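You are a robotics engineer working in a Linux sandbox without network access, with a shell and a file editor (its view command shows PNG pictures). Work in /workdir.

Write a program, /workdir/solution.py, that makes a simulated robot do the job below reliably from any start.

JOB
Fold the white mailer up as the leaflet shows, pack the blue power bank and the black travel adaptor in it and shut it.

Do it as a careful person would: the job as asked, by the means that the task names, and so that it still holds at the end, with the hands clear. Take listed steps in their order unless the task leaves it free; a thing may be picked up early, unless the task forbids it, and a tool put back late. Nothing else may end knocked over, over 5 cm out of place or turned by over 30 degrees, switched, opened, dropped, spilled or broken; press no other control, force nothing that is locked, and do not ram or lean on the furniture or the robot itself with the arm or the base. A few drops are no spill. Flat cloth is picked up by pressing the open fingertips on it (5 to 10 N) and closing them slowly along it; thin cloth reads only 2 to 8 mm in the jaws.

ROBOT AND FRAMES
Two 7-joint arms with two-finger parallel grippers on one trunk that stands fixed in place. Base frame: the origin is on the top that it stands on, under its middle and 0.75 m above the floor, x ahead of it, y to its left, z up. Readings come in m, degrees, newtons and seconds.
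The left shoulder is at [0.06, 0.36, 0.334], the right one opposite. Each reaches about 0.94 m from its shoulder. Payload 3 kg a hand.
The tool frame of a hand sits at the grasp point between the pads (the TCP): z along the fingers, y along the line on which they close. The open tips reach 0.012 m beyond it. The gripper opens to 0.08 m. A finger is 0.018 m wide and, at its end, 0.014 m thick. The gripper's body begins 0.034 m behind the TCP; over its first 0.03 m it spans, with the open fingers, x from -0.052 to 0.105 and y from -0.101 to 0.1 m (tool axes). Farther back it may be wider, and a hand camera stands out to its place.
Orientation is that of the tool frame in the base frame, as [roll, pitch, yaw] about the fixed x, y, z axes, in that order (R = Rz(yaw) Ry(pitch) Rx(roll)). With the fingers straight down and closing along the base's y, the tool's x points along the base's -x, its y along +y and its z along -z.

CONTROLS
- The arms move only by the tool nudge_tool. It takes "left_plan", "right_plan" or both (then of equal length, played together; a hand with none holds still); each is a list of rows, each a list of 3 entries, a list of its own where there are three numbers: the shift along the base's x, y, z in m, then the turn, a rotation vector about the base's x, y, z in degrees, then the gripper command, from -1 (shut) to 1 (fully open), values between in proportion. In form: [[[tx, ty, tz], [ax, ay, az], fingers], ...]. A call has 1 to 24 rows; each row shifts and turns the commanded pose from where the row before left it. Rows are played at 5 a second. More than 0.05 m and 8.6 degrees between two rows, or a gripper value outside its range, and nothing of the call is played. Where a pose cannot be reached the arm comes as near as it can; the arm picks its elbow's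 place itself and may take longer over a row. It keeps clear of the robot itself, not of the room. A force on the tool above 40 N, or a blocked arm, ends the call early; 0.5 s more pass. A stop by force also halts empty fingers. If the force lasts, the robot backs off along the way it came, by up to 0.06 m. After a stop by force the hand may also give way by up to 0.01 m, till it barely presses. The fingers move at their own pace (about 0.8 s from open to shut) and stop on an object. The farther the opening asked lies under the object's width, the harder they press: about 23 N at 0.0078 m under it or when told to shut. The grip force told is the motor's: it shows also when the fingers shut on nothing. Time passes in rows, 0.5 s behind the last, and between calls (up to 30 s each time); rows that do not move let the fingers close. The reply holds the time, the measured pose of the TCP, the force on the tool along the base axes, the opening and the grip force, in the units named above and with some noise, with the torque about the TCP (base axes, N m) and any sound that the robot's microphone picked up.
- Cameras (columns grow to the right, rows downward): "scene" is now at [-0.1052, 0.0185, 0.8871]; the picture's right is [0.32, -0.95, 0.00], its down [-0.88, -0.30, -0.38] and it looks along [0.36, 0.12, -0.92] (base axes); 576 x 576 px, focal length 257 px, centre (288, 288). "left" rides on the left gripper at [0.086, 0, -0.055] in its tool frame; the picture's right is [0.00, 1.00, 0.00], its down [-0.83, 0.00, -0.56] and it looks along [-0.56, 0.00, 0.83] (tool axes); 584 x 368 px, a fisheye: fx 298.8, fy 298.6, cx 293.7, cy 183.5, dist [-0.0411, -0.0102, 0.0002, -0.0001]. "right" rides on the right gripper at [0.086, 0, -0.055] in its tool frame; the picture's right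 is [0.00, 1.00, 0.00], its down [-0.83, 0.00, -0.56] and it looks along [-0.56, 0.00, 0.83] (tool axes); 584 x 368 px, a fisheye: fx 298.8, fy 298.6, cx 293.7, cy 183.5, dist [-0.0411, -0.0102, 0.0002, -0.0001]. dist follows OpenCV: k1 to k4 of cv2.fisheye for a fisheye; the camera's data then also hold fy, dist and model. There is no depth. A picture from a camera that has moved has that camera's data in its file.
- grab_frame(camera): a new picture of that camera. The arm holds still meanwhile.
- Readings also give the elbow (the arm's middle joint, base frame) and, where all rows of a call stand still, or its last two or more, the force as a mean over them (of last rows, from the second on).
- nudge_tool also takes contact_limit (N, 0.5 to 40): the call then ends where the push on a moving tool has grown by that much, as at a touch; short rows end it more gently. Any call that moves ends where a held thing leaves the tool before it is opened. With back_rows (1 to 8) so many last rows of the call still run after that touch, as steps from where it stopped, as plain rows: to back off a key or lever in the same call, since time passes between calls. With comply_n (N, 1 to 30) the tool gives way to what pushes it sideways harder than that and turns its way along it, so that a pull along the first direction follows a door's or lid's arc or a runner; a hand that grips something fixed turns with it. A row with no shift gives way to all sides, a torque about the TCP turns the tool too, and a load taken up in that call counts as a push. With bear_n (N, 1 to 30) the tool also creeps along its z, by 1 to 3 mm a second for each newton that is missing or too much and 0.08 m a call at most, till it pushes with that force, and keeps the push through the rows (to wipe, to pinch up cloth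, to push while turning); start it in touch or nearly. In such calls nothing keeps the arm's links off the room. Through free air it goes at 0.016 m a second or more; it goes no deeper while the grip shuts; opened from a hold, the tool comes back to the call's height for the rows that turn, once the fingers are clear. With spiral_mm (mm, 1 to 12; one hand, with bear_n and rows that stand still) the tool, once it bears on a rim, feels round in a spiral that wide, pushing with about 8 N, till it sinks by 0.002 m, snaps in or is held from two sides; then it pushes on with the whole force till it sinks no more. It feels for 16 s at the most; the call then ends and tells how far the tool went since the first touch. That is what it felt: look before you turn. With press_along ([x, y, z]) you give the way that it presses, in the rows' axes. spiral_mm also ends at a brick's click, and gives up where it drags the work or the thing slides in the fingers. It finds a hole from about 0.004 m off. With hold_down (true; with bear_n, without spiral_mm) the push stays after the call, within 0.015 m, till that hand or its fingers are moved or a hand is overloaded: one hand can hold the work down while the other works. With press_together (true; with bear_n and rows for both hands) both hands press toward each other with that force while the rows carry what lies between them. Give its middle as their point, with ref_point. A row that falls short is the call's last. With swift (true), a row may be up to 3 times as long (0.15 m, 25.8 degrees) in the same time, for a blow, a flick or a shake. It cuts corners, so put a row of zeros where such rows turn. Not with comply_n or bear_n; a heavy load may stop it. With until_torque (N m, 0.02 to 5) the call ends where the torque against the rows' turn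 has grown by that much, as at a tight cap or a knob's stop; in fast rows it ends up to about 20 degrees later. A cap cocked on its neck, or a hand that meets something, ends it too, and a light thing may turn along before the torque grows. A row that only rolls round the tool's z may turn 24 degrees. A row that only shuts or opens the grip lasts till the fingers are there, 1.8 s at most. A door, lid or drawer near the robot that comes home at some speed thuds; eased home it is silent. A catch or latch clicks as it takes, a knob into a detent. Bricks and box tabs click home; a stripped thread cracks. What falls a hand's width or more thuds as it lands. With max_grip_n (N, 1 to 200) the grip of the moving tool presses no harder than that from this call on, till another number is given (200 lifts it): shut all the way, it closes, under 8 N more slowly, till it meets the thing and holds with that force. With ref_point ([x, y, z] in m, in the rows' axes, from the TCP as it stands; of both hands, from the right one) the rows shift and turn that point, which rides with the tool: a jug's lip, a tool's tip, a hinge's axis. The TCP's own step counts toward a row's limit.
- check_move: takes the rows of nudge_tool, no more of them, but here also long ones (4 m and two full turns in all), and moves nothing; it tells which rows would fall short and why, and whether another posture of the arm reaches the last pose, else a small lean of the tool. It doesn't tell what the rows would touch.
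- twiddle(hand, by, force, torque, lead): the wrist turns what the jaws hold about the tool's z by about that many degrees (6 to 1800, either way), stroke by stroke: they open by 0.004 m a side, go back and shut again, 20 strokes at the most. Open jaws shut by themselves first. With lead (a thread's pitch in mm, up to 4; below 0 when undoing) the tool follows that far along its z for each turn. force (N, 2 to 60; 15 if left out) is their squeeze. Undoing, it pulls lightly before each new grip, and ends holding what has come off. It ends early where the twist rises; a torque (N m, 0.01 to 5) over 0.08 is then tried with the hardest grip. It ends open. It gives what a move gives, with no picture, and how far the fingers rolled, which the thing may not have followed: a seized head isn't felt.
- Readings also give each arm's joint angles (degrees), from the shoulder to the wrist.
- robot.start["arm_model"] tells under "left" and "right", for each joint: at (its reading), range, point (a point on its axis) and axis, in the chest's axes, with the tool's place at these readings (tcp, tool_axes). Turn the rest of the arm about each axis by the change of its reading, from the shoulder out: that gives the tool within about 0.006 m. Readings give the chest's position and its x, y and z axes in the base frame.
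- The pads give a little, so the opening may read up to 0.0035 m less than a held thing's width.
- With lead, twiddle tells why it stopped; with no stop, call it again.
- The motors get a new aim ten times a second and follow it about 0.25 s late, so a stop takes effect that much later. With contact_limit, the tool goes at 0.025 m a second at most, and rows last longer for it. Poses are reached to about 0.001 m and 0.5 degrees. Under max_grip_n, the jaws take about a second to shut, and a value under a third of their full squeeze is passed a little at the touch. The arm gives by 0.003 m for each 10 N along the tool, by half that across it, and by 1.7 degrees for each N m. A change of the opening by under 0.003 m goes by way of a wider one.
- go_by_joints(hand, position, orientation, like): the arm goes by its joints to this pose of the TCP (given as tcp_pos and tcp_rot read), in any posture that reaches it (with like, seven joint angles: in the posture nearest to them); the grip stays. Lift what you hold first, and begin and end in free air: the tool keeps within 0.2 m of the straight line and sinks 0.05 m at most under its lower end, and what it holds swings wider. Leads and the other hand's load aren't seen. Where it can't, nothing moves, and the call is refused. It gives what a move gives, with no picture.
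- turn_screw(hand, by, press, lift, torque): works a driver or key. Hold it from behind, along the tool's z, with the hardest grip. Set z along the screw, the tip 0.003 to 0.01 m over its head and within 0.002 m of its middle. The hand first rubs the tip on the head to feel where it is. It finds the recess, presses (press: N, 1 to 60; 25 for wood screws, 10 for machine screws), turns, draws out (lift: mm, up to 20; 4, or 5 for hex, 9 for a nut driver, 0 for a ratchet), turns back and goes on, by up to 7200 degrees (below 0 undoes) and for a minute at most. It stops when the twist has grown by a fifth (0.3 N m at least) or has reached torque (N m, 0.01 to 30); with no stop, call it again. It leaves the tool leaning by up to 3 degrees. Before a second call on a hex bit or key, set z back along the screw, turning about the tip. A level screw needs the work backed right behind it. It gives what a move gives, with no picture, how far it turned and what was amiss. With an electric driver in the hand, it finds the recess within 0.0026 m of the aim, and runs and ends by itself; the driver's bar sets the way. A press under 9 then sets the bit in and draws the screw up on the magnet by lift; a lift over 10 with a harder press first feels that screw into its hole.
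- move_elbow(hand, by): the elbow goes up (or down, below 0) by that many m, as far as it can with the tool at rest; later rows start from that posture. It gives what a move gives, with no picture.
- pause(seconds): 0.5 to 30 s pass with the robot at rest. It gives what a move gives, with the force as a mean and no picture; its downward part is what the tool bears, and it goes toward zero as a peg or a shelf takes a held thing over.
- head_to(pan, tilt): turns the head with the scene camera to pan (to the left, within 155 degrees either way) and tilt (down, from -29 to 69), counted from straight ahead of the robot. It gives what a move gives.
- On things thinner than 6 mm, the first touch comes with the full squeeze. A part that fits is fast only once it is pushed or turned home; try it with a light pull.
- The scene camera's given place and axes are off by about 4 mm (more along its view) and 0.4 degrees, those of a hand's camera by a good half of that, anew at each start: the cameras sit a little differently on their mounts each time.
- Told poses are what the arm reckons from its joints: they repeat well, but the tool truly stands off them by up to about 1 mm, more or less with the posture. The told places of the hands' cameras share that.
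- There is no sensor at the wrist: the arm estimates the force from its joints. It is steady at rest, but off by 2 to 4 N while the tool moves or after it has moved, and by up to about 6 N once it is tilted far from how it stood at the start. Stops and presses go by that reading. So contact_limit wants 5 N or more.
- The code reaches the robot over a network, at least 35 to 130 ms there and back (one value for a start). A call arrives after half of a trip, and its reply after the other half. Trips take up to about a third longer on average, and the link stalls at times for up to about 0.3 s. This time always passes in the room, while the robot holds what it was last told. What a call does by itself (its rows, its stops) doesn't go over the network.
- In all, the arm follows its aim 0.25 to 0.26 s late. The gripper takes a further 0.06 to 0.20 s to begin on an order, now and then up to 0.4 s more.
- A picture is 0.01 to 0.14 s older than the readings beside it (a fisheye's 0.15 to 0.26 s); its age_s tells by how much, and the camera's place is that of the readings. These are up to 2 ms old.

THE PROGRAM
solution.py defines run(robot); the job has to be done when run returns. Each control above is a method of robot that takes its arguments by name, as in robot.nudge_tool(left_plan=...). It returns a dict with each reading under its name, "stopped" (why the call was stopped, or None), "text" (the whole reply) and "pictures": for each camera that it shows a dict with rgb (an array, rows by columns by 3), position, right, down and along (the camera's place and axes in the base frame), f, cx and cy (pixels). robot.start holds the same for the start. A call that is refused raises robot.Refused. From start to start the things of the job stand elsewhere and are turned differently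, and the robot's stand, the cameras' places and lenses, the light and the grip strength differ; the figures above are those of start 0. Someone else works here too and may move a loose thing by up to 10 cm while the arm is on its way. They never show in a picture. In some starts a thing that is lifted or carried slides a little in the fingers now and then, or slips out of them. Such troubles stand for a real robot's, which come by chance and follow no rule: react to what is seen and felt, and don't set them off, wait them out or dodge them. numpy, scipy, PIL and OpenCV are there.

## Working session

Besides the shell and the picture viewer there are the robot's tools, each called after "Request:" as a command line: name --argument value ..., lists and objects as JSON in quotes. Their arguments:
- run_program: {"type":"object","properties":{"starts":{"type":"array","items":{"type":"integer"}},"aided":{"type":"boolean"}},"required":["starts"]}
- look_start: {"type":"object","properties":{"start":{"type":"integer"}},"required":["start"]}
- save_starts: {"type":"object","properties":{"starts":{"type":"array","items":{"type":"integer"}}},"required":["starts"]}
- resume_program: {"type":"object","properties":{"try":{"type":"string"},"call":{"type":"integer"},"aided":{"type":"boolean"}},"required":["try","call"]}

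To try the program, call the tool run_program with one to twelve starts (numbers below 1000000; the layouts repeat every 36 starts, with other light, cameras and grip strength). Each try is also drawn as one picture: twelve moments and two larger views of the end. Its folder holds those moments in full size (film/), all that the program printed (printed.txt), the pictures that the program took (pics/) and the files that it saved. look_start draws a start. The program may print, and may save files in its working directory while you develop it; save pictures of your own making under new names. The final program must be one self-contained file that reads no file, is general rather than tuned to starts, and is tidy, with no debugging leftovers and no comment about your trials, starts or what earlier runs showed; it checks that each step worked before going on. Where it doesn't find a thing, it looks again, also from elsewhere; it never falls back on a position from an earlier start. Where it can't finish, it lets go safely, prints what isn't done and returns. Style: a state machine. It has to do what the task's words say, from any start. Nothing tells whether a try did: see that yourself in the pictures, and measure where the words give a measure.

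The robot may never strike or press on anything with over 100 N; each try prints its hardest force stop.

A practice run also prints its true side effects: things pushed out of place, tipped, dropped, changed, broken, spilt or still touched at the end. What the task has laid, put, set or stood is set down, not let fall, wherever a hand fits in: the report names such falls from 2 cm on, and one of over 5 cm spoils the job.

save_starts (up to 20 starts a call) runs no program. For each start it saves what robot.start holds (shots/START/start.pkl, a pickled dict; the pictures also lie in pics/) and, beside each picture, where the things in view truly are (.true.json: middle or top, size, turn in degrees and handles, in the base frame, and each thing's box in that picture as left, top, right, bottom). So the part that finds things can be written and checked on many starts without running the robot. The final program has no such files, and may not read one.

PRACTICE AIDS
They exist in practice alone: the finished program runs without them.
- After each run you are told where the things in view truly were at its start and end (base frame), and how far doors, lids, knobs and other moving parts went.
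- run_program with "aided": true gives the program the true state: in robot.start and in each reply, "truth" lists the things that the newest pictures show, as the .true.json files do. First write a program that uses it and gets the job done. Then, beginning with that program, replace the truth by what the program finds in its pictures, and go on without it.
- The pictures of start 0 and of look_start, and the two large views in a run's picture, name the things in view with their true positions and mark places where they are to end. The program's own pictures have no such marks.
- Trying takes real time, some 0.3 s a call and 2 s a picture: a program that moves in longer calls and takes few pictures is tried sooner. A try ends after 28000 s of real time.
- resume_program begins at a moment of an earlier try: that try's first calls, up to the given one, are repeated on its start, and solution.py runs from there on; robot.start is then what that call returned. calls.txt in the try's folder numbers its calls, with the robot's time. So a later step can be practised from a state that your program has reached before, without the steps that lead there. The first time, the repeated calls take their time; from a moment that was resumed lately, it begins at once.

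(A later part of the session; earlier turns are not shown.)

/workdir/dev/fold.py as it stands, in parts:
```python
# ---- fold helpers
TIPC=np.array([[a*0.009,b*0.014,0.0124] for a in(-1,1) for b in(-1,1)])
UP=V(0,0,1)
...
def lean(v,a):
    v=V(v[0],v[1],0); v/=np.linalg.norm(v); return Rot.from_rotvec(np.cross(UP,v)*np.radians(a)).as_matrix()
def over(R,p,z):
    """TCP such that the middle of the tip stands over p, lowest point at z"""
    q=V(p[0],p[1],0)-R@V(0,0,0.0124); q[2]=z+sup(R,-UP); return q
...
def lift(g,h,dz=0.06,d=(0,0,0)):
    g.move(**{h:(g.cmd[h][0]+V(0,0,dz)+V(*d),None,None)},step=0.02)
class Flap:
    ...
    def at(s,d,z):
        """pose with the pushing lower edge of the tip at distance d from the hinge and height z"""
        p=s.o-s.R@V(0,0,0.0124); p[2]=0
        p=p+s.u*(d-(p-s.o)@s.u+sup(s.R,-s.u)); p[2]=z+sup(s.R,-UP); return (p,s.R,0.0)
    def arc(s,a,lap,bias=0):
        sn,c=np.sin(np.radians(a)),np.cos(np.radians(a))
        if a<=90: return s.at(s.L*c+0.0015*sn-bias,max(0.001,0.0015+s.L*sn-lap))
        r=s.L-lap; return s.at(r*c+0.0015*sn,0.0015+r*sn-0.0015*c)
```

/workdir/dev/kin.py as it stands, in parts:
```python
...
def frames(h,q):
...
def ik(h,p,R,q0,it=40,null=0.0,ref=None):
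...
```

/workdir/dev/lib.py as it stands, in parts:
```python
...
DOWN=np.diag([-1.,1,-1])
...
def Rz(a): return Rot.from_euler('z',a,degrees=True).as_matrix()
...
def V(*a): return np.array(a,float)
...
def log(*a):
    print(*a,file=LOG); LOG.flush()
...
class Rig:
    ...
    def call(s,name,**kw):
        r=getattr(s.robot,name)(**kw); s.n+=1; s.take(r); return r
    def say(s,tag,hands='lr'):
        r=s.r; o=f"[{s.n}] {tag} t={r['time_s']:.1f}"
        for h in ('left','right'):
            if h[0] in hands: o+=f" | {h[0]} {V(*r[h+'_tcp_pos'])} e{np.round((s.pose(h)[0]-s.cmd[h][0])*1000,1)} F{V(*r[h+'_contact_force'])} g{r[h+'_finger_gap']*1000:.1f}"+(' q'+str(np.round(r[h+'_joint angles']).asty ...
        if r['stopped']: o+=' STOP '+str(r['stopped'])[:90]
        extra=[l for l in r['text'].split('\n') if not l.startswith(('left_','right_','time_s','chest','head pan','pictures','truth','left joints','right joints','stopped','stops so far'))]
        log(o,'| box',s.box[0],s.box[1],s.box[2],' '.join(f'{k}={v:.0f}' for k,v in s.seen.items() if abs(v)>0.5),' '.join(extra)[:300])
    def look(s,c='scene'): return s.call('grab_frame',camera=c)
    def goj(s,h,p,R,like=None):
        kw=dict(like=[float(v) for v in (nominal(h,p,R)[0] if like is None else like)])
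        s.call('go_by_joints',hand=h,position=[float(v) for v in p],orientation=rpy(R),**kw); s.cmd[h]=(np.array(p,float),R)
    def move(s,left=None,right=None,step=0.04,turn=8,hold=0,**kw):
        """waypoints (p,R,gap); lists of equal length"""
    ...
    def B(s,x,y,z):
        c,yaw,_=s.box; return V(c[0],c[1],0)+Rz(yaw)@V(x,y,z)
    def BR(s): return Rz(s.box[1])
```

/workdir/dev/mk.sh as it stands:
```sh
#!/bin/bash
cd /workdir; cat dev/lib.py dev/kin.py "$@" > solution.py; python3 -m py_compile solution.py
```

View /workdir/runs/015_start9/film.png

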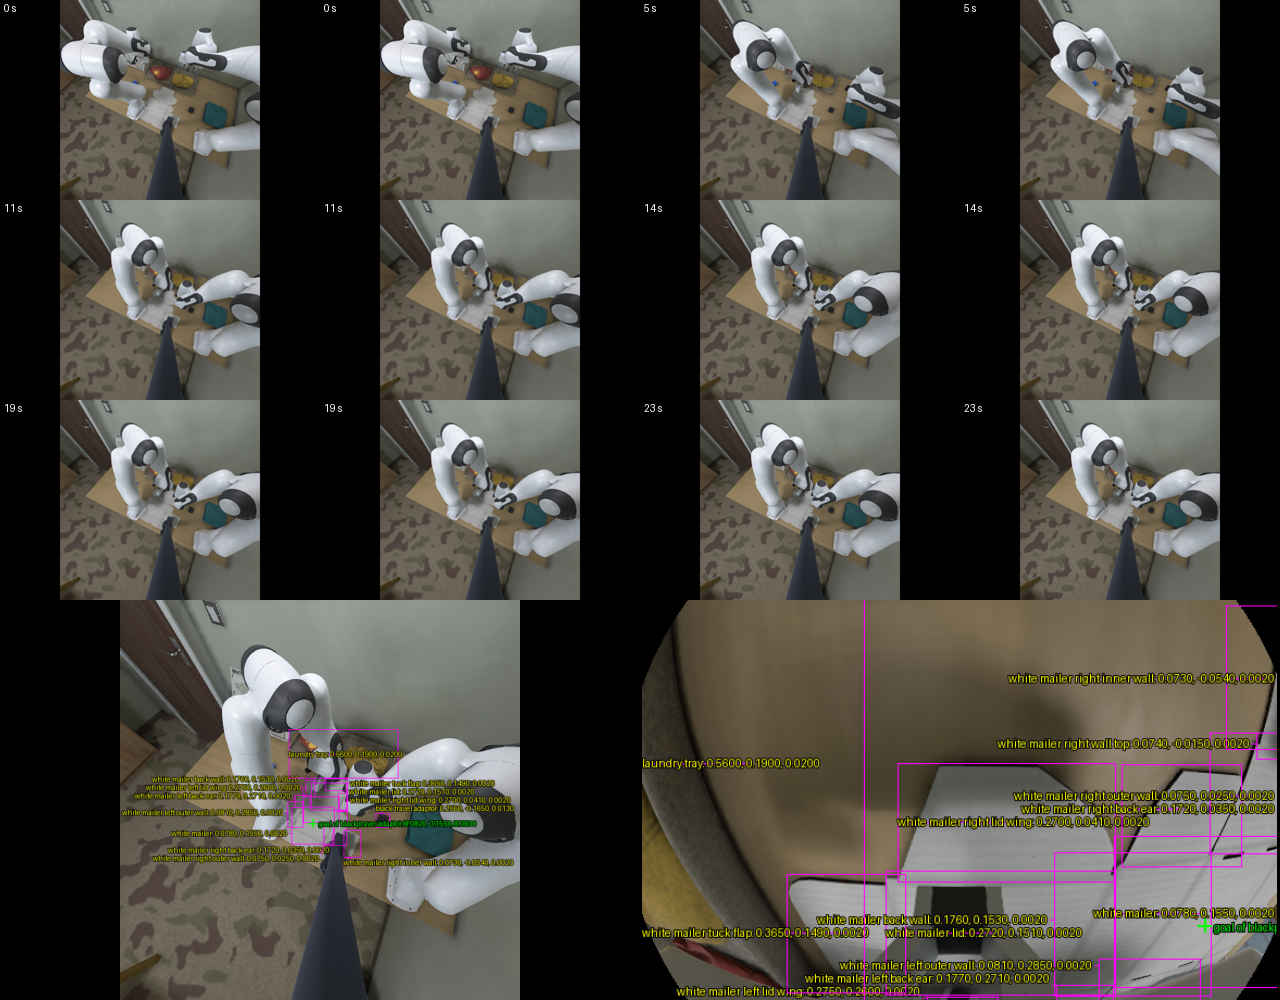

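```bash
cd /workdir; sed -i 's/\[a\*0.009,b\*0.014,0.0124\]/[a*0.010,b*0.0145,0.0124]/' dev/fold.py; cat > dev/e9.py <<'EOF'
def run(robot):
    g=Rig(robot); log(g.box,g.ang)
    RL=lean((1,0),22)@g.BR()@DOWN; RR=g.BR()@Rz(180)@DOWN
    g.move(left=(None,None,0),right=(None,None,0))
    f=Flap(g,0.082,0.217,(1,0),0.055,RR); hp=g.B(-0.06,0.215,0)
    g.goj('right',f.at(0.07,0.08)[0],RR); g.goj('left',over(RL,hp,0.08),RL)
    g.move(right=f.at(0.067,0.008),left=(over(RL,hp,0.008),RL,0),step=0.02,hold=1); g.move(right=f.at(0.067,0.001),step=0.003,hold=1)
    g.look('scene'); g.say('down','rq'); log(list(g.seen))
    g.move(right=f.at(0.051,0.001),step=0.003,hold=1); g.say('pushed','r'); log(g.things['white mailer right lid wing'],g.things['white mailer left lid wing'])
    f.o=f.o-0.004*f.u
    g.move(left=(over(RL,hp,-0.004),RL,0),step=0.002,hold=1); g.say('hold','l')
    g.move(right=f.at(0.052,0.001),step=0.002,hold=1); g.say('touch','r')
    for a0,a1 in ((0,15),(15,30),(30,40)):
        g.move(right=[f.arc(a,0.0005,0.003) for a in np.linspace(a0,a1,6)[1:]],hold=1); g.say('lift %d'%a1,'r')
    g.move(right=[f.arc(a,0.0005+(a-40)/20*0.0095,0.002) for a in np.linspace(40,60,6)[1:]],hold=1); g.say('slide 60','r')
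    if g.ang['rw']<40: return
    g.move(right=[f.arc(a,0.01) for a in (70,80,90,100,110,120)],hold=1); g.say('120','r')
    lift(g,'left',0.05,(0,0.06,0)); g.say('released','l')
    for a in (130,140,150,160,170,178):
        r=g.move(right=[f.arc(a-5,0.01),f.arc(a,0.01)],hold=2); g.say('%d'%a,'r')
        if r['stopped'] or r['right_contact_force'][2]>15: break
    g.call('pause',seconds=6); g.say('held','r')
    g.move(right=[f.arc(b,0.01) for b in np.arange(a,60,-10)],hold=2); g.say('back','r')
    g.look('scene')
EOF
dev/mk.sh dev/fold.py dev/e9.py; cat > dev/last.sh <<'EOF'
#!/bin/bash
cd /workdir; cut -c1-${1:-230} $(ls -d runs/*|tail -1)/log.txt
EOF
chmod +x dev/last.sh
```

```text
(no output)
```

Request:
run_program --starts '[9]' --aided true

```text
start 9: the program ran to its end; ended at 42 s after 24 calls; force stops 1, the hardest at 40 N; side effects: none; picture: runs/016_start9/film.png
truly, at the start (base frame, m): white mailer middle [0.078, 0.155, 0.002], turned -91.0 degrees; blue power bank middle [0.261, 0.551, 0.011], turned 72.0 degrees; white mailer inside top [0.082, 0.155, 0.003], turned -91.0 degrees; black travel adaptor middle [0.256, -0.165, 0.013], turned 87.0 degrees; yellow long-sleeved t-shirt middle [0.565, 0.044, 0.024], its own corners (two of the hem, then the upper outer ends) [[0.627, 0.084, 0.009], [0.631, 0.043, 0.006], [0.601, -0.035, 0.008], [0.488, 0.052, 0.006]], the middle of its top edge [0.589, -0.039, 0.006], 18% lying open; red t-shirt middle [0.552, 0.34, 0.023], its own corners (two of the hem, then the upper outer ends) [[0.636, 0.308, 0.007], [0.553, 0.295, 0.026], [0.521, 0.387, 0.006], [0.629, 0.224, 0.006]], the middle of its top edge [0.461, 0.346, 0.008], 25% lying open; laundry tray middle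 [0.56, 0.19, 0.02], turned -90.0 degrees; white mailer tuck flap middle [0.365, 0.149, 0.002], turned to -0.0 degrees (shut 90.0, open 0.0); mailer leaflet middle [0.591, 0.748, 0.133], turned -91.0 degrees; white mailer left lid wing middle [0.275, 0.26, 0.002], turned to 0.0 degrees (shut 90.0, open 0.0); white mailer right lid wing middle [0.27, 0.041, 0.002], turned to 0.0 degrees (shut 90.0, open 0.0); white mailer lid middle [0.272, 0.151, 0.002], turned to -0.0 degrees (shut 90.0, open 0.0); white mailer left back ear middle [0.177, 0.271, 0.002], turned to 0.0 degrees (shut 90.0, open 0.0); white mailer left inner wall middle [0.082, 0.364, 0.002], turned to 0.0 degrees (shut 90.0, open 0.0); white mailer right back ear middle [0.171, 0.035, 0.002], turned to 0.0 degrees (shut 90.0, open 0.0)
truly, at the end (base frame, m): white mailer middle [0.076, 0.164, 0.002], turned -89.0 degrees; blue power bank middle [0.261, 0.551, 0.011], turned 72.0 degrees; white mailer inside top [0.08, 0.164, 0.003], turned -89.0 degrees; black travel adaptor middle [0.256, -0.165, 0.013], turned 87.0 degrees; white mailer right lid wing middle [0.272, 0.059, 0.012], turned to 22.3 degrees (shut 90.0, open 0.0); white mailer left lid wing middle [0.269, 0.276, 0.002], turned to 0.1 degrees (shut 90.0, open 0.0); white mailer lid middle [0.27, 0.167, 0.002], turned to -0.0 degrees (shut 90.0, open 0.0); white mailer right back ear middle [0.174, 0.048, 0.002], turned to 0.2 degrees (shut 90.0, open 0.0); white mailer tuck flap middle [0.363, 0.168, 0.002], turned to 0.4 degrees (shut 90.0, open 0.0); white mailer left back ear middle [0.171, 0.283, 0.002], turned to 0.0 degrees (shut 90.0, open 0.0); white mailer back wall middle [0.174, 0.165, 0.002], turned to 0.0 degrees (shut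 90.0, open 0.0); white mailer right outer wall middle [0.078, 0.034, 0.002], turned to 0.0 degrees (shut 90.0, open 0.0); white mailer right wall top middle [0.078, -0.006, 0.002], turned to -0.0 degrees (shut 90.0, open 0.0); white mailer left outer wall middle [0.074, 0.294, 0.002], turned to 0.0 degrees (shut 90.0, open 0.0); white mailer right inner wall middle [0.079, -0.045, 0.002], turned to -0.0 degrees (shut 90.0, open 0.0); red t-shirt middle [0.552, 0.34, 0.023], its own corners (two of the hem, then the upper outer ends) [[0.636, 0.308, 0.007], [0.553, 0.295, 0.026], [0.521, 0.387, 0.006], [0.629, 0.224, 0.006]], the middle of its top edge [0.461, 0.346, 0.008], 25% lying open
truly, parts that move: white mailer tuck flap turns from 90 (shut) to 0 (open) degrees: -0 at the start, -0 to 0.4 on the way, 0.4 at the end; white mailer left lid wing turns from 90 (shut) to 0 (open) degrees: 0 at the start, 0 to 0.1 on the way, 0.1 at the end; white mailer right lid wing turns from 90 (shut) to 0 (open) degrees: 0 at the start, 0 to 43.5 on the way, 22.3 at the end; white mailer lid turns from 90 (shut) to 0 (open) degrees: -0 at the start, -0 to -0 on the way, -0 at the end; white mailer left back ear turns from 90 (shut) to 0 (open) degrees: 0 at the start, 0 to 0 on the way, 0 at the end; white mailer left inner wall turns from 90 (shut) to 0 (open) degrees: 0 at the start, 0 to 0 on the way, 0 at the end; white mailer right back ear turns from 90 (shut) to 0 (open) degrees: 0 at the start, 0 to 0.2 on the way, 0.2 at the end; white mailer back wall turns from 90 (shut) to 0 (open) degrees: -0 at the start, -0 to -0 on the way, 0 at the end
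```

```bash
cd /workdir; dev/last.sh 600
```

```text
(array([0.078, 0.155, 0.002]), -91.0, 0) {'T': -0.0, 'lw': 0.0, 'rw': 0.0, 'L': -0.0, 'lbe': 0.0, 'li': 0.0, 'rbe': 0.0}
[6] down t=9.0 | r [ 0.292  -0.0079  0.0132] e[-0.2 -0.1 -0.2] F[0.8 0.5 0.4] g0.0 q[56,24,1,149,-2,8,-31] | box [0.078 0.155 0.002] -91.0 0  
['rw', 'lw', 'L', 'T', 'rbe', 'lbe', 'B', 'ro', 'ri', 'lo']
[7] pushed t=11.1 | r [0.2922 0.0087 0.0139] e[-0.3  0.5  0.5] F[ 1.8 -1.5 -0.3] g0.0 | box [0.075 0.161 0.002] -89.0 0  
{'name': 'white mailer right lid wing', 'centre': [0.271, 0.054, 0.002], 'handles': [[0.283, 0.026, 0.002]], 'moves': 'turns', 'axis': [-1.0, -0.01, 0.0], 'pivot': [0.269, 0.082, 0.002], 'now': -0.0, 'shut_open': [90.0, 0.0]} {'name': 'white mailer left lid wing', 'centre': [0.268, 0.273, 0.002], 'handles': [[0.28, 0.302, 0.002]], 'moves': 'turns', 'axis': [1.0, 0.01, 0.0], 'pivot': [0.267, 0.246, 0.002], 'now': 0.0, 'shut_open': [90.0, 0.0]}
[8] hold t=13.1 | l [0.2989 0.2114 0.0175] e[0.2 0.2 4.5] F[-2.9  1.5 18.2] g0.0 | box [0.075 0.161 0.002] -89.0 0  
[9] touch t=14.2 | r [0.2923 0.0092 0.014 ] e[-0.2 -2.   0.6] F[ 0.8 -5.3  1.6] g0.0 | box [0.075 0.161 0.002] -89.0 0  
[10] lift 15 t=16.0 | r [0.2922 0.0106 0.0267] e[-0.3 -2.1 -0.9] F[ 1.6 -4.2 -1.7] g0.0 | box [0.075 0.161 0.002] -89.0 0 rw=12 
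[11] lift 30 t=17.8 | r [0.2921 0.0151 0.0404] e[-0.5 -2.8 -0.5] F[ 2.4 -4.2  0.1] g0.0 | box [0.075 0.161 0.002] -89.0 0 rw=24 
[12] lift 40 t=19.5 | r [0.2919 0.0209 0.0495] e[-0.8 -2.2  0.7] F[ 0.4 -8.1  3.5] g0.0 | box [0.075 0.161 0.002] -89.0 0 rw=34 
[13] slide 60 t=21.3 | r [0.2925 0.0298 0.0577] e[-0.5 -6.6  6.2] F[ -0.7 -25.6  20.9] g0.0 | box [0.076 0.164 0.002] -89.0 0 rw=44 
[14] 120 t=22.5 | r [0.2923 0.0393 0.0646] e[0. 0. 0.] F[ 1.1 -1.  -0.9] g0.0 STOP stopped in row 3 (right hand): the force on the tool passed its limit at 40 N (the reading | box [0.076 0.164 0.002] -89.0 0 rw=22 right hand out of reach, approached as far as the arm can: row 2 (row 2: the arm would meet the other arm; short by 0.008 m and 0.0 degrees)
[15] released t=23.9 | l [0.2991 0.2744 0.0674] e[0.4 3.2 4.4] F[ 0.3 -0.3  0.1] g0.0 | box [0.076 0.164 0.002] -89.0 0 rw=22 
[16] 130 t=25.4 | r [0.2936 0.0907 0.0502] e[-0.3 -0.3  0.9] F[2.2 0.2 0.9] g0.0 | box [0.076 0.164 0.002] -89.0 0 rw=22 
[17] 140 t=26.8 | r [0.2943 0.0966 0.0446] e[ 0.3 -0.1  0.6] F[1.1 0.4 1.1] g0.0 | box [0.076 0.164 0.002] -89.0 0 rw=22 
[18] 150 t=28.2 | r [0.294  0.1016 0.0386] e[-0.1  0.2  0.9] F[ 0.8 -0.3  0.3] g0.0 | box [0.076 0.164 0.002] -89.0 0 rw=22 
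[19] 160 t=29.5 | r [0.2943 0.105  0.0312] e[0.1 0.  0.5] F[0.5 0.3 0.7] g0.0 | box [0.076 0.164 0.002] -89.0 0 rw=22 
[20] 170 t=30.9 | r [0.2936 0.1073 0.0242] e[-0.6  0.   1. ] F[ 1.9 -1.4  1.3] g0.0 | box [0.076 0.164 0.002] -89.0 0 rw=22 
[21] 178 t=32.3 | r [0.294  0.1084 0.0179] e[-0.2  0.3  0.9] F[0.1 0.2 0.6] g0.0 | box [0.076 0.164 0.002] -89.0 0 rw=22 
[22] held t=38.8 | r [0.2941 0.1084 0.0179] e[-0.1  0.3  0.9] F[ 0.6 -0.5  0.7] g0.0 | box [0.076 0.164 0.002] -89.0 0 rw=22 
[23] back t=42.2 | r [0.2932 0.0409 0.0559] e[ 0.2 -0.3  1. ] F[1.2 0.1 0.8] g0.0 | box [0.076 0.164 0.002] -89.0 0 rw=22 
```

```bash
cd /workdir; ls runs/016_start9/film runs/016_start9/pics runs/015_start9/film; cat > dev/cam.py <<'EOF'
import numpy as np, json, cv2
def loadpic(path):
    c=json.load(open(path[:-4]+'.json')); c['rgb']=cv2.imread(path)[:,:,::-1].copy(); return c
def project(c,P):
    d=np.asarray(P,float)-np.array(c['position']); x=d@np.array(c['right']); y=d@np.array(c['down']); z=d@np.array(c['along'])
    if c.get('model')=='fisheye' or 'dist' in c:
        r=np.hypot(x,y)+1e-12; th=np.arctan2(r,z); k=c['dist']; t=th*(1+k[0]*th**2+k[1]*th**4+k[2]*th**6+k[3]*th**8)
        return np.stack([c['f']*t*x/r+c['cx'],c['fy']*t*y/r+c['cy']],-1)
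    z=np.where(z>1e-3,z,1e-3); return np.stack([c['f']*x/z+c['cx'],c['f']*y/z+c['cy']],-1)
def ortho(c,ctr,yaw,X,Y,res,z=0.003):
    xs=np.arange(X[0],X[1],res); ys=np.arange(Y[1],Y[0],-res); gx,gy=np.meshgrid(xs,ys); cs,sn=np.cos(np.radians(yaw)),np.sin(np.radians(yaw))
    P=np.stack([ctr[0]+cs*gx-sn*gy,ctr[1]+sn*gx+cs*gy,gx*0+z],-1); uv=project(c,P).astype('f4')
    return cv2.remap(c['rgb'],uv[...,0],uv[...,1],cv2.INTER_CUBIC)
EOF
cat runs/004_start9/pics/024_right.json; python3 - <<'EOF'
import sys; sys.path.insert(0,'dev')
from cam import *
outs=[]
for p,ctr,yaw in (('runs/004_start9/pics/024_right.png',(0.078,0.155),-91.2),('runs/005_start26/pics/002_right.png',(0.228,0.082),87)):
    c=loadpic(p); o=ortho(c,ctr,yaw,(-0.27,0.27),(-0.15,0.34),0.0008).copy()
    for x in (-0.146,-0.137,-0.082,0.082,0.137,0.146): cv2.line(o,(int((x+0.27)/0.0008),100),(int((x+0.27)/0.0008),130),(255,0,0),1)
    outs.append(o)
cv2.imwrite('tmp/m.png',np.hstack(outs)[:,:,::-1])
EOF
```

```text
runs/015_start9/film:
00_0s.png
01_0s.png
02_5s.png
03_5s.png
04_11s.png
05_11s.png
06_14s.png
07_14s.png
08_19s.png
09_19s.png
10_23s.png
11_23s.png

runs/016_start9/film:
00_0s.png
01_6s.png
02_9s.png
03_9s.png
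04_14s.png
05_20s.png
06_25s.png
07_31s.png
08_39s.png
09_39s.png
10_42s.png
11_42s.png

runs/016_start9/pics:
000_left.json
000_left.png
000_right.json
000_right.png
000_scene.json
000_scene.png
007_scene.json
007_scene.png
030_scene.json
030_scene.png
{"position": [0.2493, 0.1299, 0.1996], "right": [-1.0, 0.0006, 0.0004], "down": [0.0007, 0.9868, 0.1619], "along": [-0.0003, 0.1619, -0.9868], "f": 298.8, "cx": 293.7, "cy": 183.5, "fy": 298.6, "dist": [-0.0411, -0.0102, 0.0002, -0.0001], "model": "fisheye", "age_s": 0.187}
```

View /workdir/tmp/m.png

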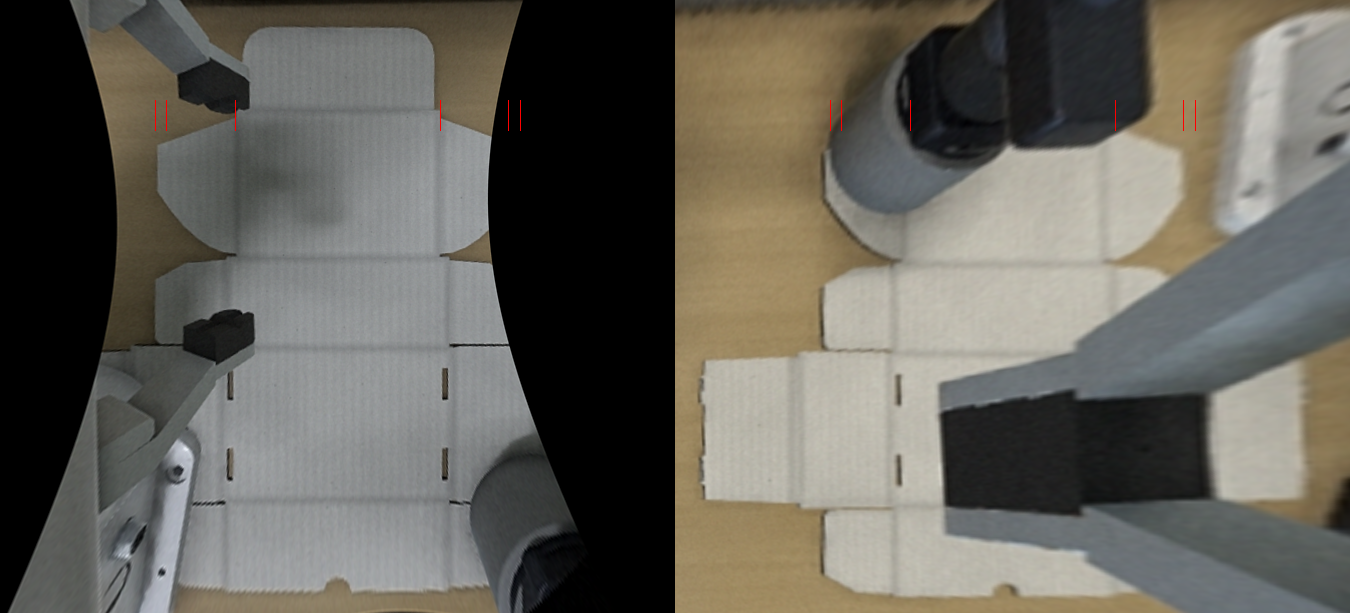

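```bash
cd /workdir; cat > dev/e10.py <<'EOF'
import re
def probe(g,h,p,R):
    p0,R0=g.cmd[h]
    n=20; dp=(p-p0)/n
    r=g.robot.check_move(**{h+'_plan':[[dp.tolist(),[0,0,0],-1]]*n})
    t=r['text']; m=re.search(r'row (\d+):([^;]*);\s*short by ([\d.]+)',t)
    if m: k=int(m.group(1)); return p0+dp*k-dp/np.linalg.norm(dp)*float(m.group(3)),m.group(2)
    return None,t[:200]
def run(robot):
    g=Rig(robot)
    g.move(left=(None,None,0),right=(None,None,0))
    first=True
    for name,RL in (('v-90',Rz(-90)@DOWN),('x20-90',lean((1,0),20)@Rz(-90)@DOWN),('y12-90',lean((0,1),12)@Rz(-90)@DOWN),('v+90',Rz(60)@DOWN),('x25 0',lean((1,0),25)@Rz(0)@DOWN)):
        g.goj('right',V(0.3,-0.15,0.2),Rz(90)@DOWN)
        pl=V(0.30,0.12,0.10)
        try: g.goj('left',pl,RL)
        except robot.Refused as e: log(name,'refused'); continue
        g.say(name,'lq')
        for nr,RR in (('v90',Rz(90)@DOWN),('y12',lean((0,-1),12)@Rz(90)@DOWN),('v0',DOWN)):
            for dx,dz in ((0,0),(0,0.05),(0.07,0.0),(-0.06,0.0)) if nr=='v90' else ((0,0),):
                try: g.goj('right',V(0.3+dx,-0.12,0.1+dz),RR)
                except robot.Refused as e: log(nr,'refused'); continue
                if first: log(robot.check_move(right_plan=[[[0,0.01,0],[0,0,0],-1]]*20)['text']); first=False
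                p,why=probe(g,'right',V(0.3+dx,0.08,0.1+dz),RR)
                log('  ',nr,dx,dz,None if p is None else round(pl[1]-p[1],3),why,'|',g.r['right_joint angles'],g.r['left_joint angles'])
EOF
dev/mk.sh dev/fold.py dev/e10.py
```

```text
(no output)
```

Request:
run_program --starts '[9]'

```text
start 9: the program crashed; ended at 7 s after 3 calls; force stops 0; side effects: none; picture: runs/017_start9/film.png
truly, at the start (base frame, m): white mailer middle [0.078, 0.155, 0.002], turned -91.0 degrees; blue power bank middle [0.261, 0.551, 0.011], turned 72.0 degrees; white mailer inside top [0.082, 0.155, 0.003], turned -91.0 degrees; black travel adaptor middle [0.256, -0.165, 0.013], turned 87.0 degrees; yellow long-sleeved t-shirt middle [0.565, 0.044, 0.024], its own corners (two of the hem, then the upper outer ends) [[0.627, 0.084, 0.009], [0.631, 0.043, 0.006], [0.601, -0.035, 0.008], [0.488, 0.052, 0.006]], the middle of its top edge [0.589, -0.039, 0.006], 18% lying open; red t-shirt middle [0.552, 0.34, 0.023], its own corners (two of the hem, then the upper outer ends) [[0.636, 0.308, 0.007], [0.553, 0.295, 0.026], [0.521, 0.387, 0.006], [0.629, 0.224, 0.006]], the middle of its top edge [0.461, 0.346, 0.008], 25% lying open; laundry tray middle [0.56, 0.19, 0.02], turned -90.0 degrees; white mailer tuck flap middle [0.365, 0.149, 0.002], turned to -0.0 degrees (shut 90.0, open 0.0); mailer leaflet middle [0.591, 0.748, 0.133], turned -91.0 degrees; white mailer left lid wing middle [0.275, 0.26, 0.002], turned to 0.0 degrees (shut 90.0, open 0.0); white mailer right lid wing middle [0.27, 0.041, 0.002], turned to 0.0 degrees (shut 90.0, open 0.0); white mailer lid middle [0.272, 0.151, 0.002], turned to -0.0 degrees (shut 90.0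, open 0.0); white mailer left back ear middle [0.177, 0.271, 0.002], turned to 0.0 degrees (shut 90.0, open 0.0); white mailer left inner wall middle [0.082, 0.364, 0.002], turned to 0.0 degrees (shut 90.0, open 0.0); white mailer right back ear middle [0.171, 0.035, 0.002], turned to 0.0 degrees (shut 90.0, open 0.0)
truly, at the end (base frame, m): white mailer middle [0.078, 0.155, 0.002], turned -91.0 degrees; blue power bank middle [0.261, 0.551, 0.011], turned 72.0 degrees; white mailer inside top [0.082, 0.155, 0.003], turned -91.0 degrees; black travel adaptor middle [0.256, -0.165, 0.013], turned 87.0 degrees; white mailer lid middle [0.272, 0.151, 0.002], turned to -0.0 degrees (shut 90.0, open 0.0); white mailer tuck flap middle [0.365, 0.149, 0.002], turned to -0.0 degrees (shut 90.0, open 0.0); white mailer right lid wing middle [0.27, 0.041, 0.002], turned to 0.0 degrees (shut 90.0, open 0.0); white mailer back wall middle [0.176, 0.153, 0.002], turned to -0.0 degrees (shut 90.0, open 0.0); white mailer left lid wing middle [0.275, 0.26, 0.002], turned to 0.0 degrees (shut 90.0, open 0.0); white mailer right back ear middle [0.171, 0.035, 0.002], turned to 0.0 degrees (shut 90.0, open 0.0); white mailer left back ear middle [0.177, 0.271, 0.002], turned to 0.0 degrees (shut 90.0, open 0.0); white mailer right outer wall middle [0.075, 0.025, 0.002], turned to 0.0 degrees (shut 90.0, open 0.0); white mailer right wall top middle [0.074, -0.015, 0.002], turned to 0.0 degrees (shut 90.0, open 0.0); yellow long-sleeved t-shirt middle [0.565, 0.044, 0.024], its own corners (two of the hem, then the upper outer ends) [[0.627, 0.084, 0.009], [0.631, 0.043, 0.006], [0.601, -0.035, 0.008], [0.488, 0.052, 0.006]], the middle of its top edge [0.589, -0.039, 0.006],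 18% lying open; laundry tray middle [0.56, 0.19, 0.02], turned -90.0 degrees; white mailer left outer wall middle [0.081, 0.285, 0.002], turned to 0.0 degrees (shut 90.0, open 0.0)
truly, parts that move: white mailer tuck flap turns from 90 (shut) to 0 (open) degrees: -0 at the start, -0 to -0 on the way, -0 at the end; white mailer left lid wing turns from 90 (shut) to 0 (open) degrees: 0 at the start, 0 to 0 on the way, 0 at the end; white mailer right lid wing turns from 90 (shut) to 0 (open) degrees: 0 at the start, 0 to 0 on the way, 0 at the end; white mailer lid turns from 90 (shut) to 0 (open) degrees: -0 at the start, -0 to -0 on the way, -0 at the end; white mailer left back ear turns from 90 (shut) to 0 (open) degrees: 0 at the start, 0 to 0 on the way, 0 at the end; white mailer left inner wall turns from 90 (shut) to 0 (open) degrees: 0 at the start, 0 to 0 on the way, 0 at the end; white mailer right back ear turns from 90 (shut) to 0 (open) degrees: 0 at the start, 0 to 0 on the way, 0 at the end; white mailer right inner wall turns from 90 (shut) to 0 (open) degrees: 0 at the start, 0 to 0 on the way, 0 at the end
Traceback (most recent call last):
  File "solution.py", line 145, in run
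    g.say(name,'lq')
    ~~~~~^^^^^^^^^^^
  File "solution.py", line 39, in say
    log(o,'| box',s.box[0],s.box[1],s.box[2],' '.join(f'{k}={v:.0f}' for k,v in s.seen.items() if abs(v)>0.5),' '.join(extra)[:300])
                  ~~~~~^^^
TypeError: 'NoneType' object is not subscriptable
```

```bash
cd /workdir; dev/last.sh 900 | cut -d'|' -f1,2 | cut -c1-700
```

```text
(no output)
```

Request:
run_program --starts '[9]' --aided true

```text
start 9: the program ran to its end; ended at 87 s after 72 calls; force stops 0; side effects: none; picture: runs/018_start9/film.png
truly, at the start (base frame, m): white mailer middle [0.078, 0.155, 0.002], turned -91.0 degrees; blue power bank middle [0.261, 0.551, 0.011], turned 72.0 degrees; white mailer inside top [0.082, 0.155, 0.003], turned -91.0 degrees; black travel adaptor middle [0.256, -0.165, 0.013], turned 87.0 degrees; yellow long-sleeved t-shirt middle [0.565, 0.044, 0.024], its own corners (two of the hem, then the upper outer ends) [[0.627, 0.084, 0.009], [0.631, 0.043, 0.006], [0.601, -0.035, 0.008], [0.488, 0.052, 0.006]], the middle of its top edge [0.589, -0.039, 0.006], 18% lying open; red t-shirt middle [0.552, 0.34, 0.023], its own corners (two of the hem, then the upper outer ends) [[0.636, 0.308, 0.007], [0.553, 0.295, 0.026], [0.521, 0.387, 0.006], [0.629, 0.224, 0.006]], the middle of its top edge [0.461, 0.346, 0.008], 25% lying open; laundry tray middle [0.56, 0.19, 0.02], turned -90.0 degrees; white mailer tuck flap middle [0.365, 0.149, 0.002], turned to -0.0 degrees (shut 90.0, open 0.0); mailer leaflet middle [0.591, 0.748, 0.133], turned -91.0 degrees; white mailer left lid wing middle [0.275, 0.26, 0.002], turned to 0.0 degrees (shut 90.0, open 0.0); white mailer right lid wing middle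 [0.27, 0.041, 0.002], turned to 0.0 degrees (shut 90.0, open 0.0); white mailer lid middle [0.272, 0.151, 0.002], turned to -0.0 degrees (shut 90.0, open 0.0); white mailer left back ear middle [0.177, 0.271, 0.002], turned to 0.0 degrees (shut 90.0, open 0.0); white mailer left inner wall middle [0.082, 0.364, 0.002], turned to 0.0 degrees (shut 90.0, open 0.0); white mailer right back ear middle [0.171, 0.035, 0.002], turned to 0.0 degrees (shut 90.0, open 0.0)
truly, at the end (base frame, m): white mailer middle [0.078, 0.155, 0.002], turned -91.0 degrees; blue power bank middle [0.261, 0.551, 0.011], turned 72.0 degrees; white mailer inside top [0.082, 0.155, 0.003], turned -91.0 degrees; black travel adaptor middle [0.21, -0.078, 0.013], turned 88.0 degrees; white mailer lid middle [0.272, 0.151, 0.002], turned to -0.0 degrees (shut 90.0, open 0.0); white mailer tuck flap middle [0.365, 0.149, 0.002], turned to -0.0 degrees (shut 90.0, open 0.0); white mailer right lid wing middle [0.27, 0.041, 0.002], turned to 0.0 degrees (shut 90.0, open 0.0); white mailer back wall middle [0.176, 0.153, 0.002], turned to -0.0 degrees (shut 90.0, open 0.0); white mailer left lid wing middle [0.275, 0.26, 0.002], turned to 0.0 degrees (shut 90.0, open 0.0); white mailer right back ear middle [0.171, 0.035, 0.002], turned to 0.0 degrees (shut 90.0, open 0.0); white mailer left back ear middle [0.177, 0.271, 0.002], turned to 0.0 degrees (shut 90.0, open 0.0); white mailer right inner wall middle [0.073, -0.054, 0.002], turned to 0.0 degrees (shut 90.0, open 0.0); white mailer right outer wall middle [0.075, 0.025, 0.002], turned to 0.0 degrees (shut 90.0, open 0.0); white mailer right wall top middle [0.074, -0.015, 0.002], turned to 0.0 degrees (shut 90.0, open 0.0); yellow long-sleeved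 t-shirt middle [0.565, 0.044, 0.024], its own corners (two of the hem, then the upper outer ends) [[0.627, 0.084, 0.009], [0.631, 0.043, 0.006], [0.601, -0.035, 0.008], [0.488, 0.052, 0.006]], the middle of its top edge [0.589, -0.039, 0.006], 18% lying open; laundry tray middle [0.56, 0.19, 0.02], turned -90.0 degrees
truly, parts that move: white mailer tuck flap turns from 90 (shut) to 0 (open) degrees: -0 at the start, -0 to -0 on the way, -0 at the end; white mailer left lid wing turns from 90 (shut) to 0 (open) degrees: 0 at the start, 0 to 0 on the way, 0 at the end; white mailer right lid wing turns from 90 (shut) to 0 (open) degrees: 0 at the start, 0 to 0 on the way, 0 at the end; white mailer lid turns from 90 (shut) to 0 (open) degrees: -0 at the start, -0 to -0 on the way, -0 at the end; white mailer left back ear turns from 90 (shut) to 0 (open) degrees: 0 at the start, 0 to 0 on the way, 0 at the end; white mailer left inner wall turns from 90 (shut) to 0 (open) degrees: 0 at the start, 0 to 0 on the way, 0 at the end; white mailer right back ear turns from 90 (shut) to 0 (open) degrees: 0 at the start, 0 to 0 on the way, 0 at the end; white mailer right inner wall turns from 90 (shut) to 0 (open) degrees: 0 at the start, 0 to 0 on the way, 0 at the end
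```

```bash
cd /workdir; dev/last.sh 900 | cut -d'|' -f1,2 | cut -c1-700
```

```text
[3] v-90 t=6.9 | l [0.3001 0.1199 0.0999] e[ 0.1 -0.1 -0.1] F[0.2 1.2 0.8] g0.0 q[42,-3,3,167,0,16,-45] 
right hand would fall short: row 16, 17, 18, 19, 20 (row 16: the arm would meet the other arm; short by 0.01 m and 0.0 degrees; no clear posture reaches the last pose from here; it does with the tool turned by [21.0, 21.0, 0.0] degrees about the base axes)
   v90 0 0 0.09  the arm would meet the other arm | [42.5, -2.9, 2.5, 167.0, 0.4, 15.9, -45.2] [42.0, -2.8, 3.1, 166.9, 0.2, 15.9, -45.2]
   v90 0 0.05 0.09  the arm would meet the other arm | [42.8, -14.2, 2.6, 167.1, 1.4, 27.0, -45.8] [42.0, -2.8, 3.1, 166.9, 0.2, 15.9, -45.2]
   v90 0.07 0.0 0.06  the arm would meet the other arm | [38.7, 3.7, -0.9, 157.6, 0.3, 18.8, -52.4] [42.0, -2.8, 3.1, 166.9, 0.2, 15.9, -45.2]
   v90 -0.06 0.0 0.074  the arm would meet the other arm | [51.4, -8.2, 2.0, 173.9, 0.5, 14.1, -36.9] [42.0, -2.8, 3.1, 166.9, 0.2, 15.9, -45.2]
   y12 0 0 0.06  the arm would meet the other arm | [59.4, -2.2, -7.1, 167.4, 52.3, 8.8, -89.0] [42.0, -2.8, 3.1, 166.9, 0.2, 15.9, -45.2]
   v0 0 0 0.09  the arm would meet the other arm | [42.9, -2.9, 2.2, 167.0, 0.4, 15.8, 44.8] [42.0, -2.8, 3.1, 166.9, 0.2, 15.9, -45.2]
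[11] x20-90 t=22.8 | l [0.2996 0.1199 0.1001] e[-0.4 -0.1  0.1] F[2.1 2.  0.1] g0.0 q[41,2,0,156,21,39,-67] 
   v90 0 0 0.13  the arm would meet the other arm | [42.4, -2.8, 2.8, 166.9, 0.6, 15.9, -45.5] [40.9, 1.5, 0.5, 156.5, 21.0, 38.9, -67.2]
   v90 0 0.05 0.134  the arm would meet the other arm | [42.6, -14.2, 2.8, 167.1, 1.6, 27.1, -46.2] [40.9, 1.6, 0.5, 156.5, 21.0, 38.9, -67.2]
   v90 0.07 0.0 0.09  the arm would meet the other arm | [38.5, 3.6, -0.6, 157.6, 0.4, 18.9, -52.6] [40.8, 1.5, 0.5, 156.5, 21.0, 38.9, -67.2]
   v90 -0.06 0.0 0.13  the arm would meet the other arm | [51.0, -8.2, 2.4, 173.9, 1.1, 14.1, -37.6] [40.9, 1.5, 0.5, 156.5, 21.0, 38.9, -67.2]
   y12 0 0 0.09  the arm would meet the other arm | [57.3, -2.1, -5.0, 167.2, 52.9, 8.9, -89.8] [40.8, 1.5, 0.5, 156.5, 21.0, 38.9, -67.2]
   v0 0 0 0.13  the arm would meet the other arm | [40.9, -2.8, 4.3, 167.0, 0.8, 15.6, 44.5] [40.8, 1.5, 0.5, 156.5, 21.0, 38.9, -67.2]
[19] y12-90 t=38.7 | l [0.3006 0.1206 0.1001] e[0.6 0.6 0.1] F[ 0.2  0.5 -0.6] g0.0 q[46,-2,6,167,55,9,-92] 
   v90 0 0 0.09  the arm would meet the other arm | [42.7, -3.0, 2.4, 167.0, 0.9, 15.9, -45.8] [46.3, -1.9, 6.1, 167.0, 54.8, 9.3, -91.3]
   v90 0 0.05 0.09  the arm would meet the other arm | [42.9, -14.3, 2.5, 167.1, 1.6, 27.1, -46.3] [46.3, -1.9, 6.1, 166.9, 54.8, 9.3, -91.3]
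   v90 0.07 0.0 None every row is in reach | [38.8, 3.7, -1.1, 157.6, 0.8, 18.8, -53.2] [46.3, -1.9, 6.1, 167.0, 54.8, 9.3, -91.3]
   v90 -0.06 0.0 0.13  the arm would meet the other arm | [51.4, -8.2, 2.0, 173.9, 0.7, 14.2, -37.2] [46.4, -1.9, 6.2, 167.0, 54.9, 9.3, -91.3]
   y12 0 0 0.045  the arm would meet the other arm | [59.7, -2.1, -7.4, 167.2, 53.8, 8.9, -90.7] [46.3, -1.9, 6.2, 167.0, 54.9, 9.3, -91.4]
   v0 0 0 0.09  the arm would meet the other arm | [43.0, -2.8, 2.1, 167.0, 0.7, 15.7, 44.3] [46.3, -1.9, 6.2, 167.0, 54.9, 9.3, -91.4]
[27] v+90 t=58.5 | l [0.3002 0.1201 0.1003] e[0.2 0.1 0.3] F[ 0.6 -0.3  1. ] g0.0 q[39,-3,7,167,1,16,104] 
   v90 0 0 0.09  the arm would meet the other arm | [43.2, -2.8, 1.9, 166.9, 0.9, 15.8, -45.6] [38.6, -2.9, 6.7, 167.0, 1.3, 15.8, 104.0]
   v90 0 0.05 0.09  the arm would meet the other arm | [43.2, -14.3, 2.0, 167.1, 1.5, 27.1, -46.0] [38.6, -2.9, 6.7, 167.0, 1.4, 15.8, 104.0]
   v90 0.07 0.0 0.06  the arm would meet the other arm | [39.3, 3.7, -1.5, 157.5, 1.0, 19.0, -53.1] [38.6, -2.9, 6.7, 167.0, 1.4, 15.8, 104.0]
   v90 -0.06 0.0 0.075  the arm would meet the other arm | [51.6, -8.3, 1.9, 173.9, 1.2, 14.1, -37.4] [38.6, -2.9, 6.7, 167.0, 1.3, 15.8, 104.1]
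   y12 0 0 0.06  the arm would meet the other arm | [57.5, -2.1, -5.5, 167.2, 51.9, 9.2, -89.1] [38.6, -2.9, 6.7, 167.0, 1.4, 15.7, 104.1]
   v0 0 0 0.09  the arm would meet the other arm | [41.3, -2.8, 3.9, 167.0, 0.7, 15.6, 44.7] [38.6, -2.9, 6.7, 167.0, 1.4, 15.7, 104.1]
[35] x25 0 t=75.8 | l [0.2999 0.1197 0.1004] e[-0.1 -0.3  0.4] F[ 2.7  1.6 -0.5] g0.0 q[35,4,4,153,22,45,21] 
   v90 0 0 0.14  the arm would meet the other arm | [42.9, -2.8, 2.2, 166.9, 0.9, 15.7, -45.5] [35.2, 3.7, 4.3, 153.4, 22.0, 45.0, 21.0]
   v90 0 0.05 0.14  the arm would meet the other arm | [43.0, -14.2, 2.3, 167.1, 1.6, 26.9, -45.9] [35.2, 3.7, 4.3, 153.3, 22.0, 45.1, 21.0]
   v90 0.07 0.0 0.099  the arm would meet the other arm | [39.0, 3.8, -1.2, 157.5, 1.0, 18.9, -53.0] [35.2, 3.7, 4.3, 153.3, 22.0, 45.0, 21.0]
   v90 -0.06 0.0 0.128  the arm would meet the other arm | [51.4, -8.1, 2.2, 173.9, 1.4, 14.0, -37.6] [35.2, 3.7, 4.3, 153.3, 22.0, 45.0, 21.0]
   y12 0 0 0.095  the arm would meet the other arm | [57.2, -2.1, -4.9, 167.2, 53.6, 9.0, -90.5] [35.2, 3.7, 4.3, 153.3, 22.0, 45.0, 21.0]
   v0 0 0 0.14  the arm would meet the other arm | [40.9, -2.9, 4.3, 166.9, 0.9, 16.1, 44.1] [35.2, 3.7, 4.3, 153.3, 22.0, 45.0, 21.0]
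```

```bash
cd /workdir; cat > dev/fitcol.py <<'EOF'
import re,os
os.chdir('/workdir/tmp')
exec(open('/workdir/dev/lib.py').read()); exec(open('/workdir/dev/kin.py').read()); exec(open('/workdir/dev/fold.py').read())
D=[]
for l in open('/workdir/runs/018_start9/log.txt'):
    m=re.match(r'\s+(\w+) (\S+) (\S+) ([\d.]+)\s+the arm.*\| (\[.*?\]) (\[.*\])',l)
    if m:
        RR={'v90':Rz(90)@DOWN,'y12':lean((0,-1),12)@Rz(90)@DOWN,'v0':DOWN}[m[1]]
        q=eval(m[5]); 
        for y in np.linspace(-0.12,0.12-float(m[4]),15): q,e=ik('right',V(0.3+float(m[2]),y,0.1+float(m[3])),RR,q,null=0.3,ref=np.r_[0,0,q[2],0,q[4],0,0])
        D.append((m[1],m[2],m[3],m[4],q,eval(m[6])))
def caps(sg):
    return [(2,(0,0,-0.2),(0,0,-0.07),0.06),(2,(0.0825,0,0),(0.0825,0.06*sg,0),0.055),(3,(0,0,0),(0,0,0.06*sg),0.055),(3,(-0.0825,0.06,0),(-0.0825,0.12,0),0.055),
     (4,(0,0,-0.26),(0,0,-0.2),0.055),(4,(0,0.04*sg,-0.2),(0,0.085*sg,-0.05),0.04),(4,(0,0.05*sg,0),(0,0.08*sg,0),0.05),
     (5,(0,0,0),(0,0,0.01),0.047),(5,(0.088,-0.01,0),(0.088,0.04,0),0.045),(6,(0,0,0.06),(0,0,0.09),0.044)]
def pts(h,q,sg):
    F=frames(h,q); P=[];R=[];N=[]
    for i,(k,a,b,r) in enumerate(caps(sg)):
        for t in np.linspace(0,1,5): P.append(F[k][:3,:3]@(V(*a)*(1-t)+V(*b)*t)+F[k][:3,3]); R.append(r); N.append(i)
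    return np.array(P),np.array(R),N
for d in D:
    o=[]
    for sl,sr in ((1,1),(-1,1),(1,-1),(-1,-1)):
        A,ra,na=pts('left',d[5],sl); B,rb,nb=pts('right',d[4],sr); M=np.linalg.norm(A[:,None]-B[None],axis=2)-ra[:,None]-rb[None]; i,j=np.unravel_index(M.argmin(),M.shape)
        o.append(f'{M.min()*1000:5.0f}({na[i]},{nb[j]})')
    print(d[:4],*o)
EOF
python3 dev/fitcol.py
```

```text
('v90', '0', '0', '0.09')    -0(8,8)    -0(8,8)    -0(8,8)    -0(8,8)
('v90', '0', '0.05', '0.09')    -0(8,8)    -0(8,8)    -0(8,8)    -0(8,8)
('v90', '0.07', '0.0', '0.06')     0(8,6)     0(8,6)     2(8,8)     2(8,8)
('v90', '-0.06', '0.0', '0.074')     5(8,8)     4(6,8)     5(8,8)     4(6,8)
('y12', '0', '0', '0.06')    -4(9,9)   -19(6,6)    -4(9,9)    -4(9,9)
('v0', '0', '0', '0.09')    -0(8,8)    -0(8,8)    -0(8,8)    -0(8,8)
('v90', '0', '0', '0.13')    48(9,9)     3(6,8)    48(9,9)     3(6,8)
('v90', '0', '0.05', '0.134')    57(9,9)     7(6,8)    57(9,9)     7(6,8)
('v90', '0.07', '0.0', '0.09')     0(8,8)   -24(6,6)     0(8,8)     0(8,8)
('v90', '-0.06', '0.0', '0.13')    71(7,8)    -1(6,8)    71(7,8)    -1(6,8)
('y12', '0', '0', '0.09')    33(9,9)     2(6,6)    33(9,9)    10(6,8)
('v0', '0', '0', '0.13')    48(9,9)     3(6,8)    48(9,9)     3(6,8)
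('v90', '0', '0', '0.09')    27(9,9)    -6(6,6)    27(9,9)     6(6,8)
('v90', '0', '0.05', '0.09')    35(9,9)    -1(6,6)    35(9,9)     8(6,9)
('v90', '-0.06', '0.0', '0.13')    72(7,8)     2(6,8)    72(7,8)     2(6,8)
('y12', '0', '0', '0.045')     3(7,6)   -57(6,6)     6(9,9)     2(6,7)
('v0', '0', '0', '0.09')    27(9,9)    -7(6,6)    27(9,9)     6(6,8)
('v90', '0', '0', '0.09')     1(8,8)     1(8,8)     1(8,8)     1(8,8)
('v90', '0', '0.05', '0.09')     1(8,8)     1(8,8)     1(8,8)     1(8,8)
('v90', '0.07', '0.0', '0.06')     0(8,6)     0(8,6)     3(8,8)     3(8,8)
('v90', '-0.06', '0.0', '0.075')     6(8,8)     4(6,8)     6(8,8)     4(6,8)
('y12', '0', '0', '0.06')    -3(9,9)   -19(6,6)    -3(9,9)    -3(9,9)
('v0', '0', '0', '0.09')     1(8,8)     1(8,8)     1(8,8)     1(8,8)
('v90', '0', '0', '0.14')    61(9,9)     2(6,8)    61(9,9)     2(6,8)
('v90', '0', '0.05', '0.14')    69(9,9)     3(6,8)    69(9,9)     3(6,8)
('v90', '0.07', '0.0', '0.099')    11(8,8)   -15(6,6)    11(8,8)     4(6,8)
('v90', '-0.06', '0.0', '0.128')    73(7,8)     2(6,8)    73(7,8)     2(6,8)
('y12', '0', '0', '0.095')    41(9,9)     5(6,8)    41(9,9)     5(6,8)
('v0', '0', '0', '0.14')    61(9,9)     2(6,8)    61(9,9)     2(6,8)
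```

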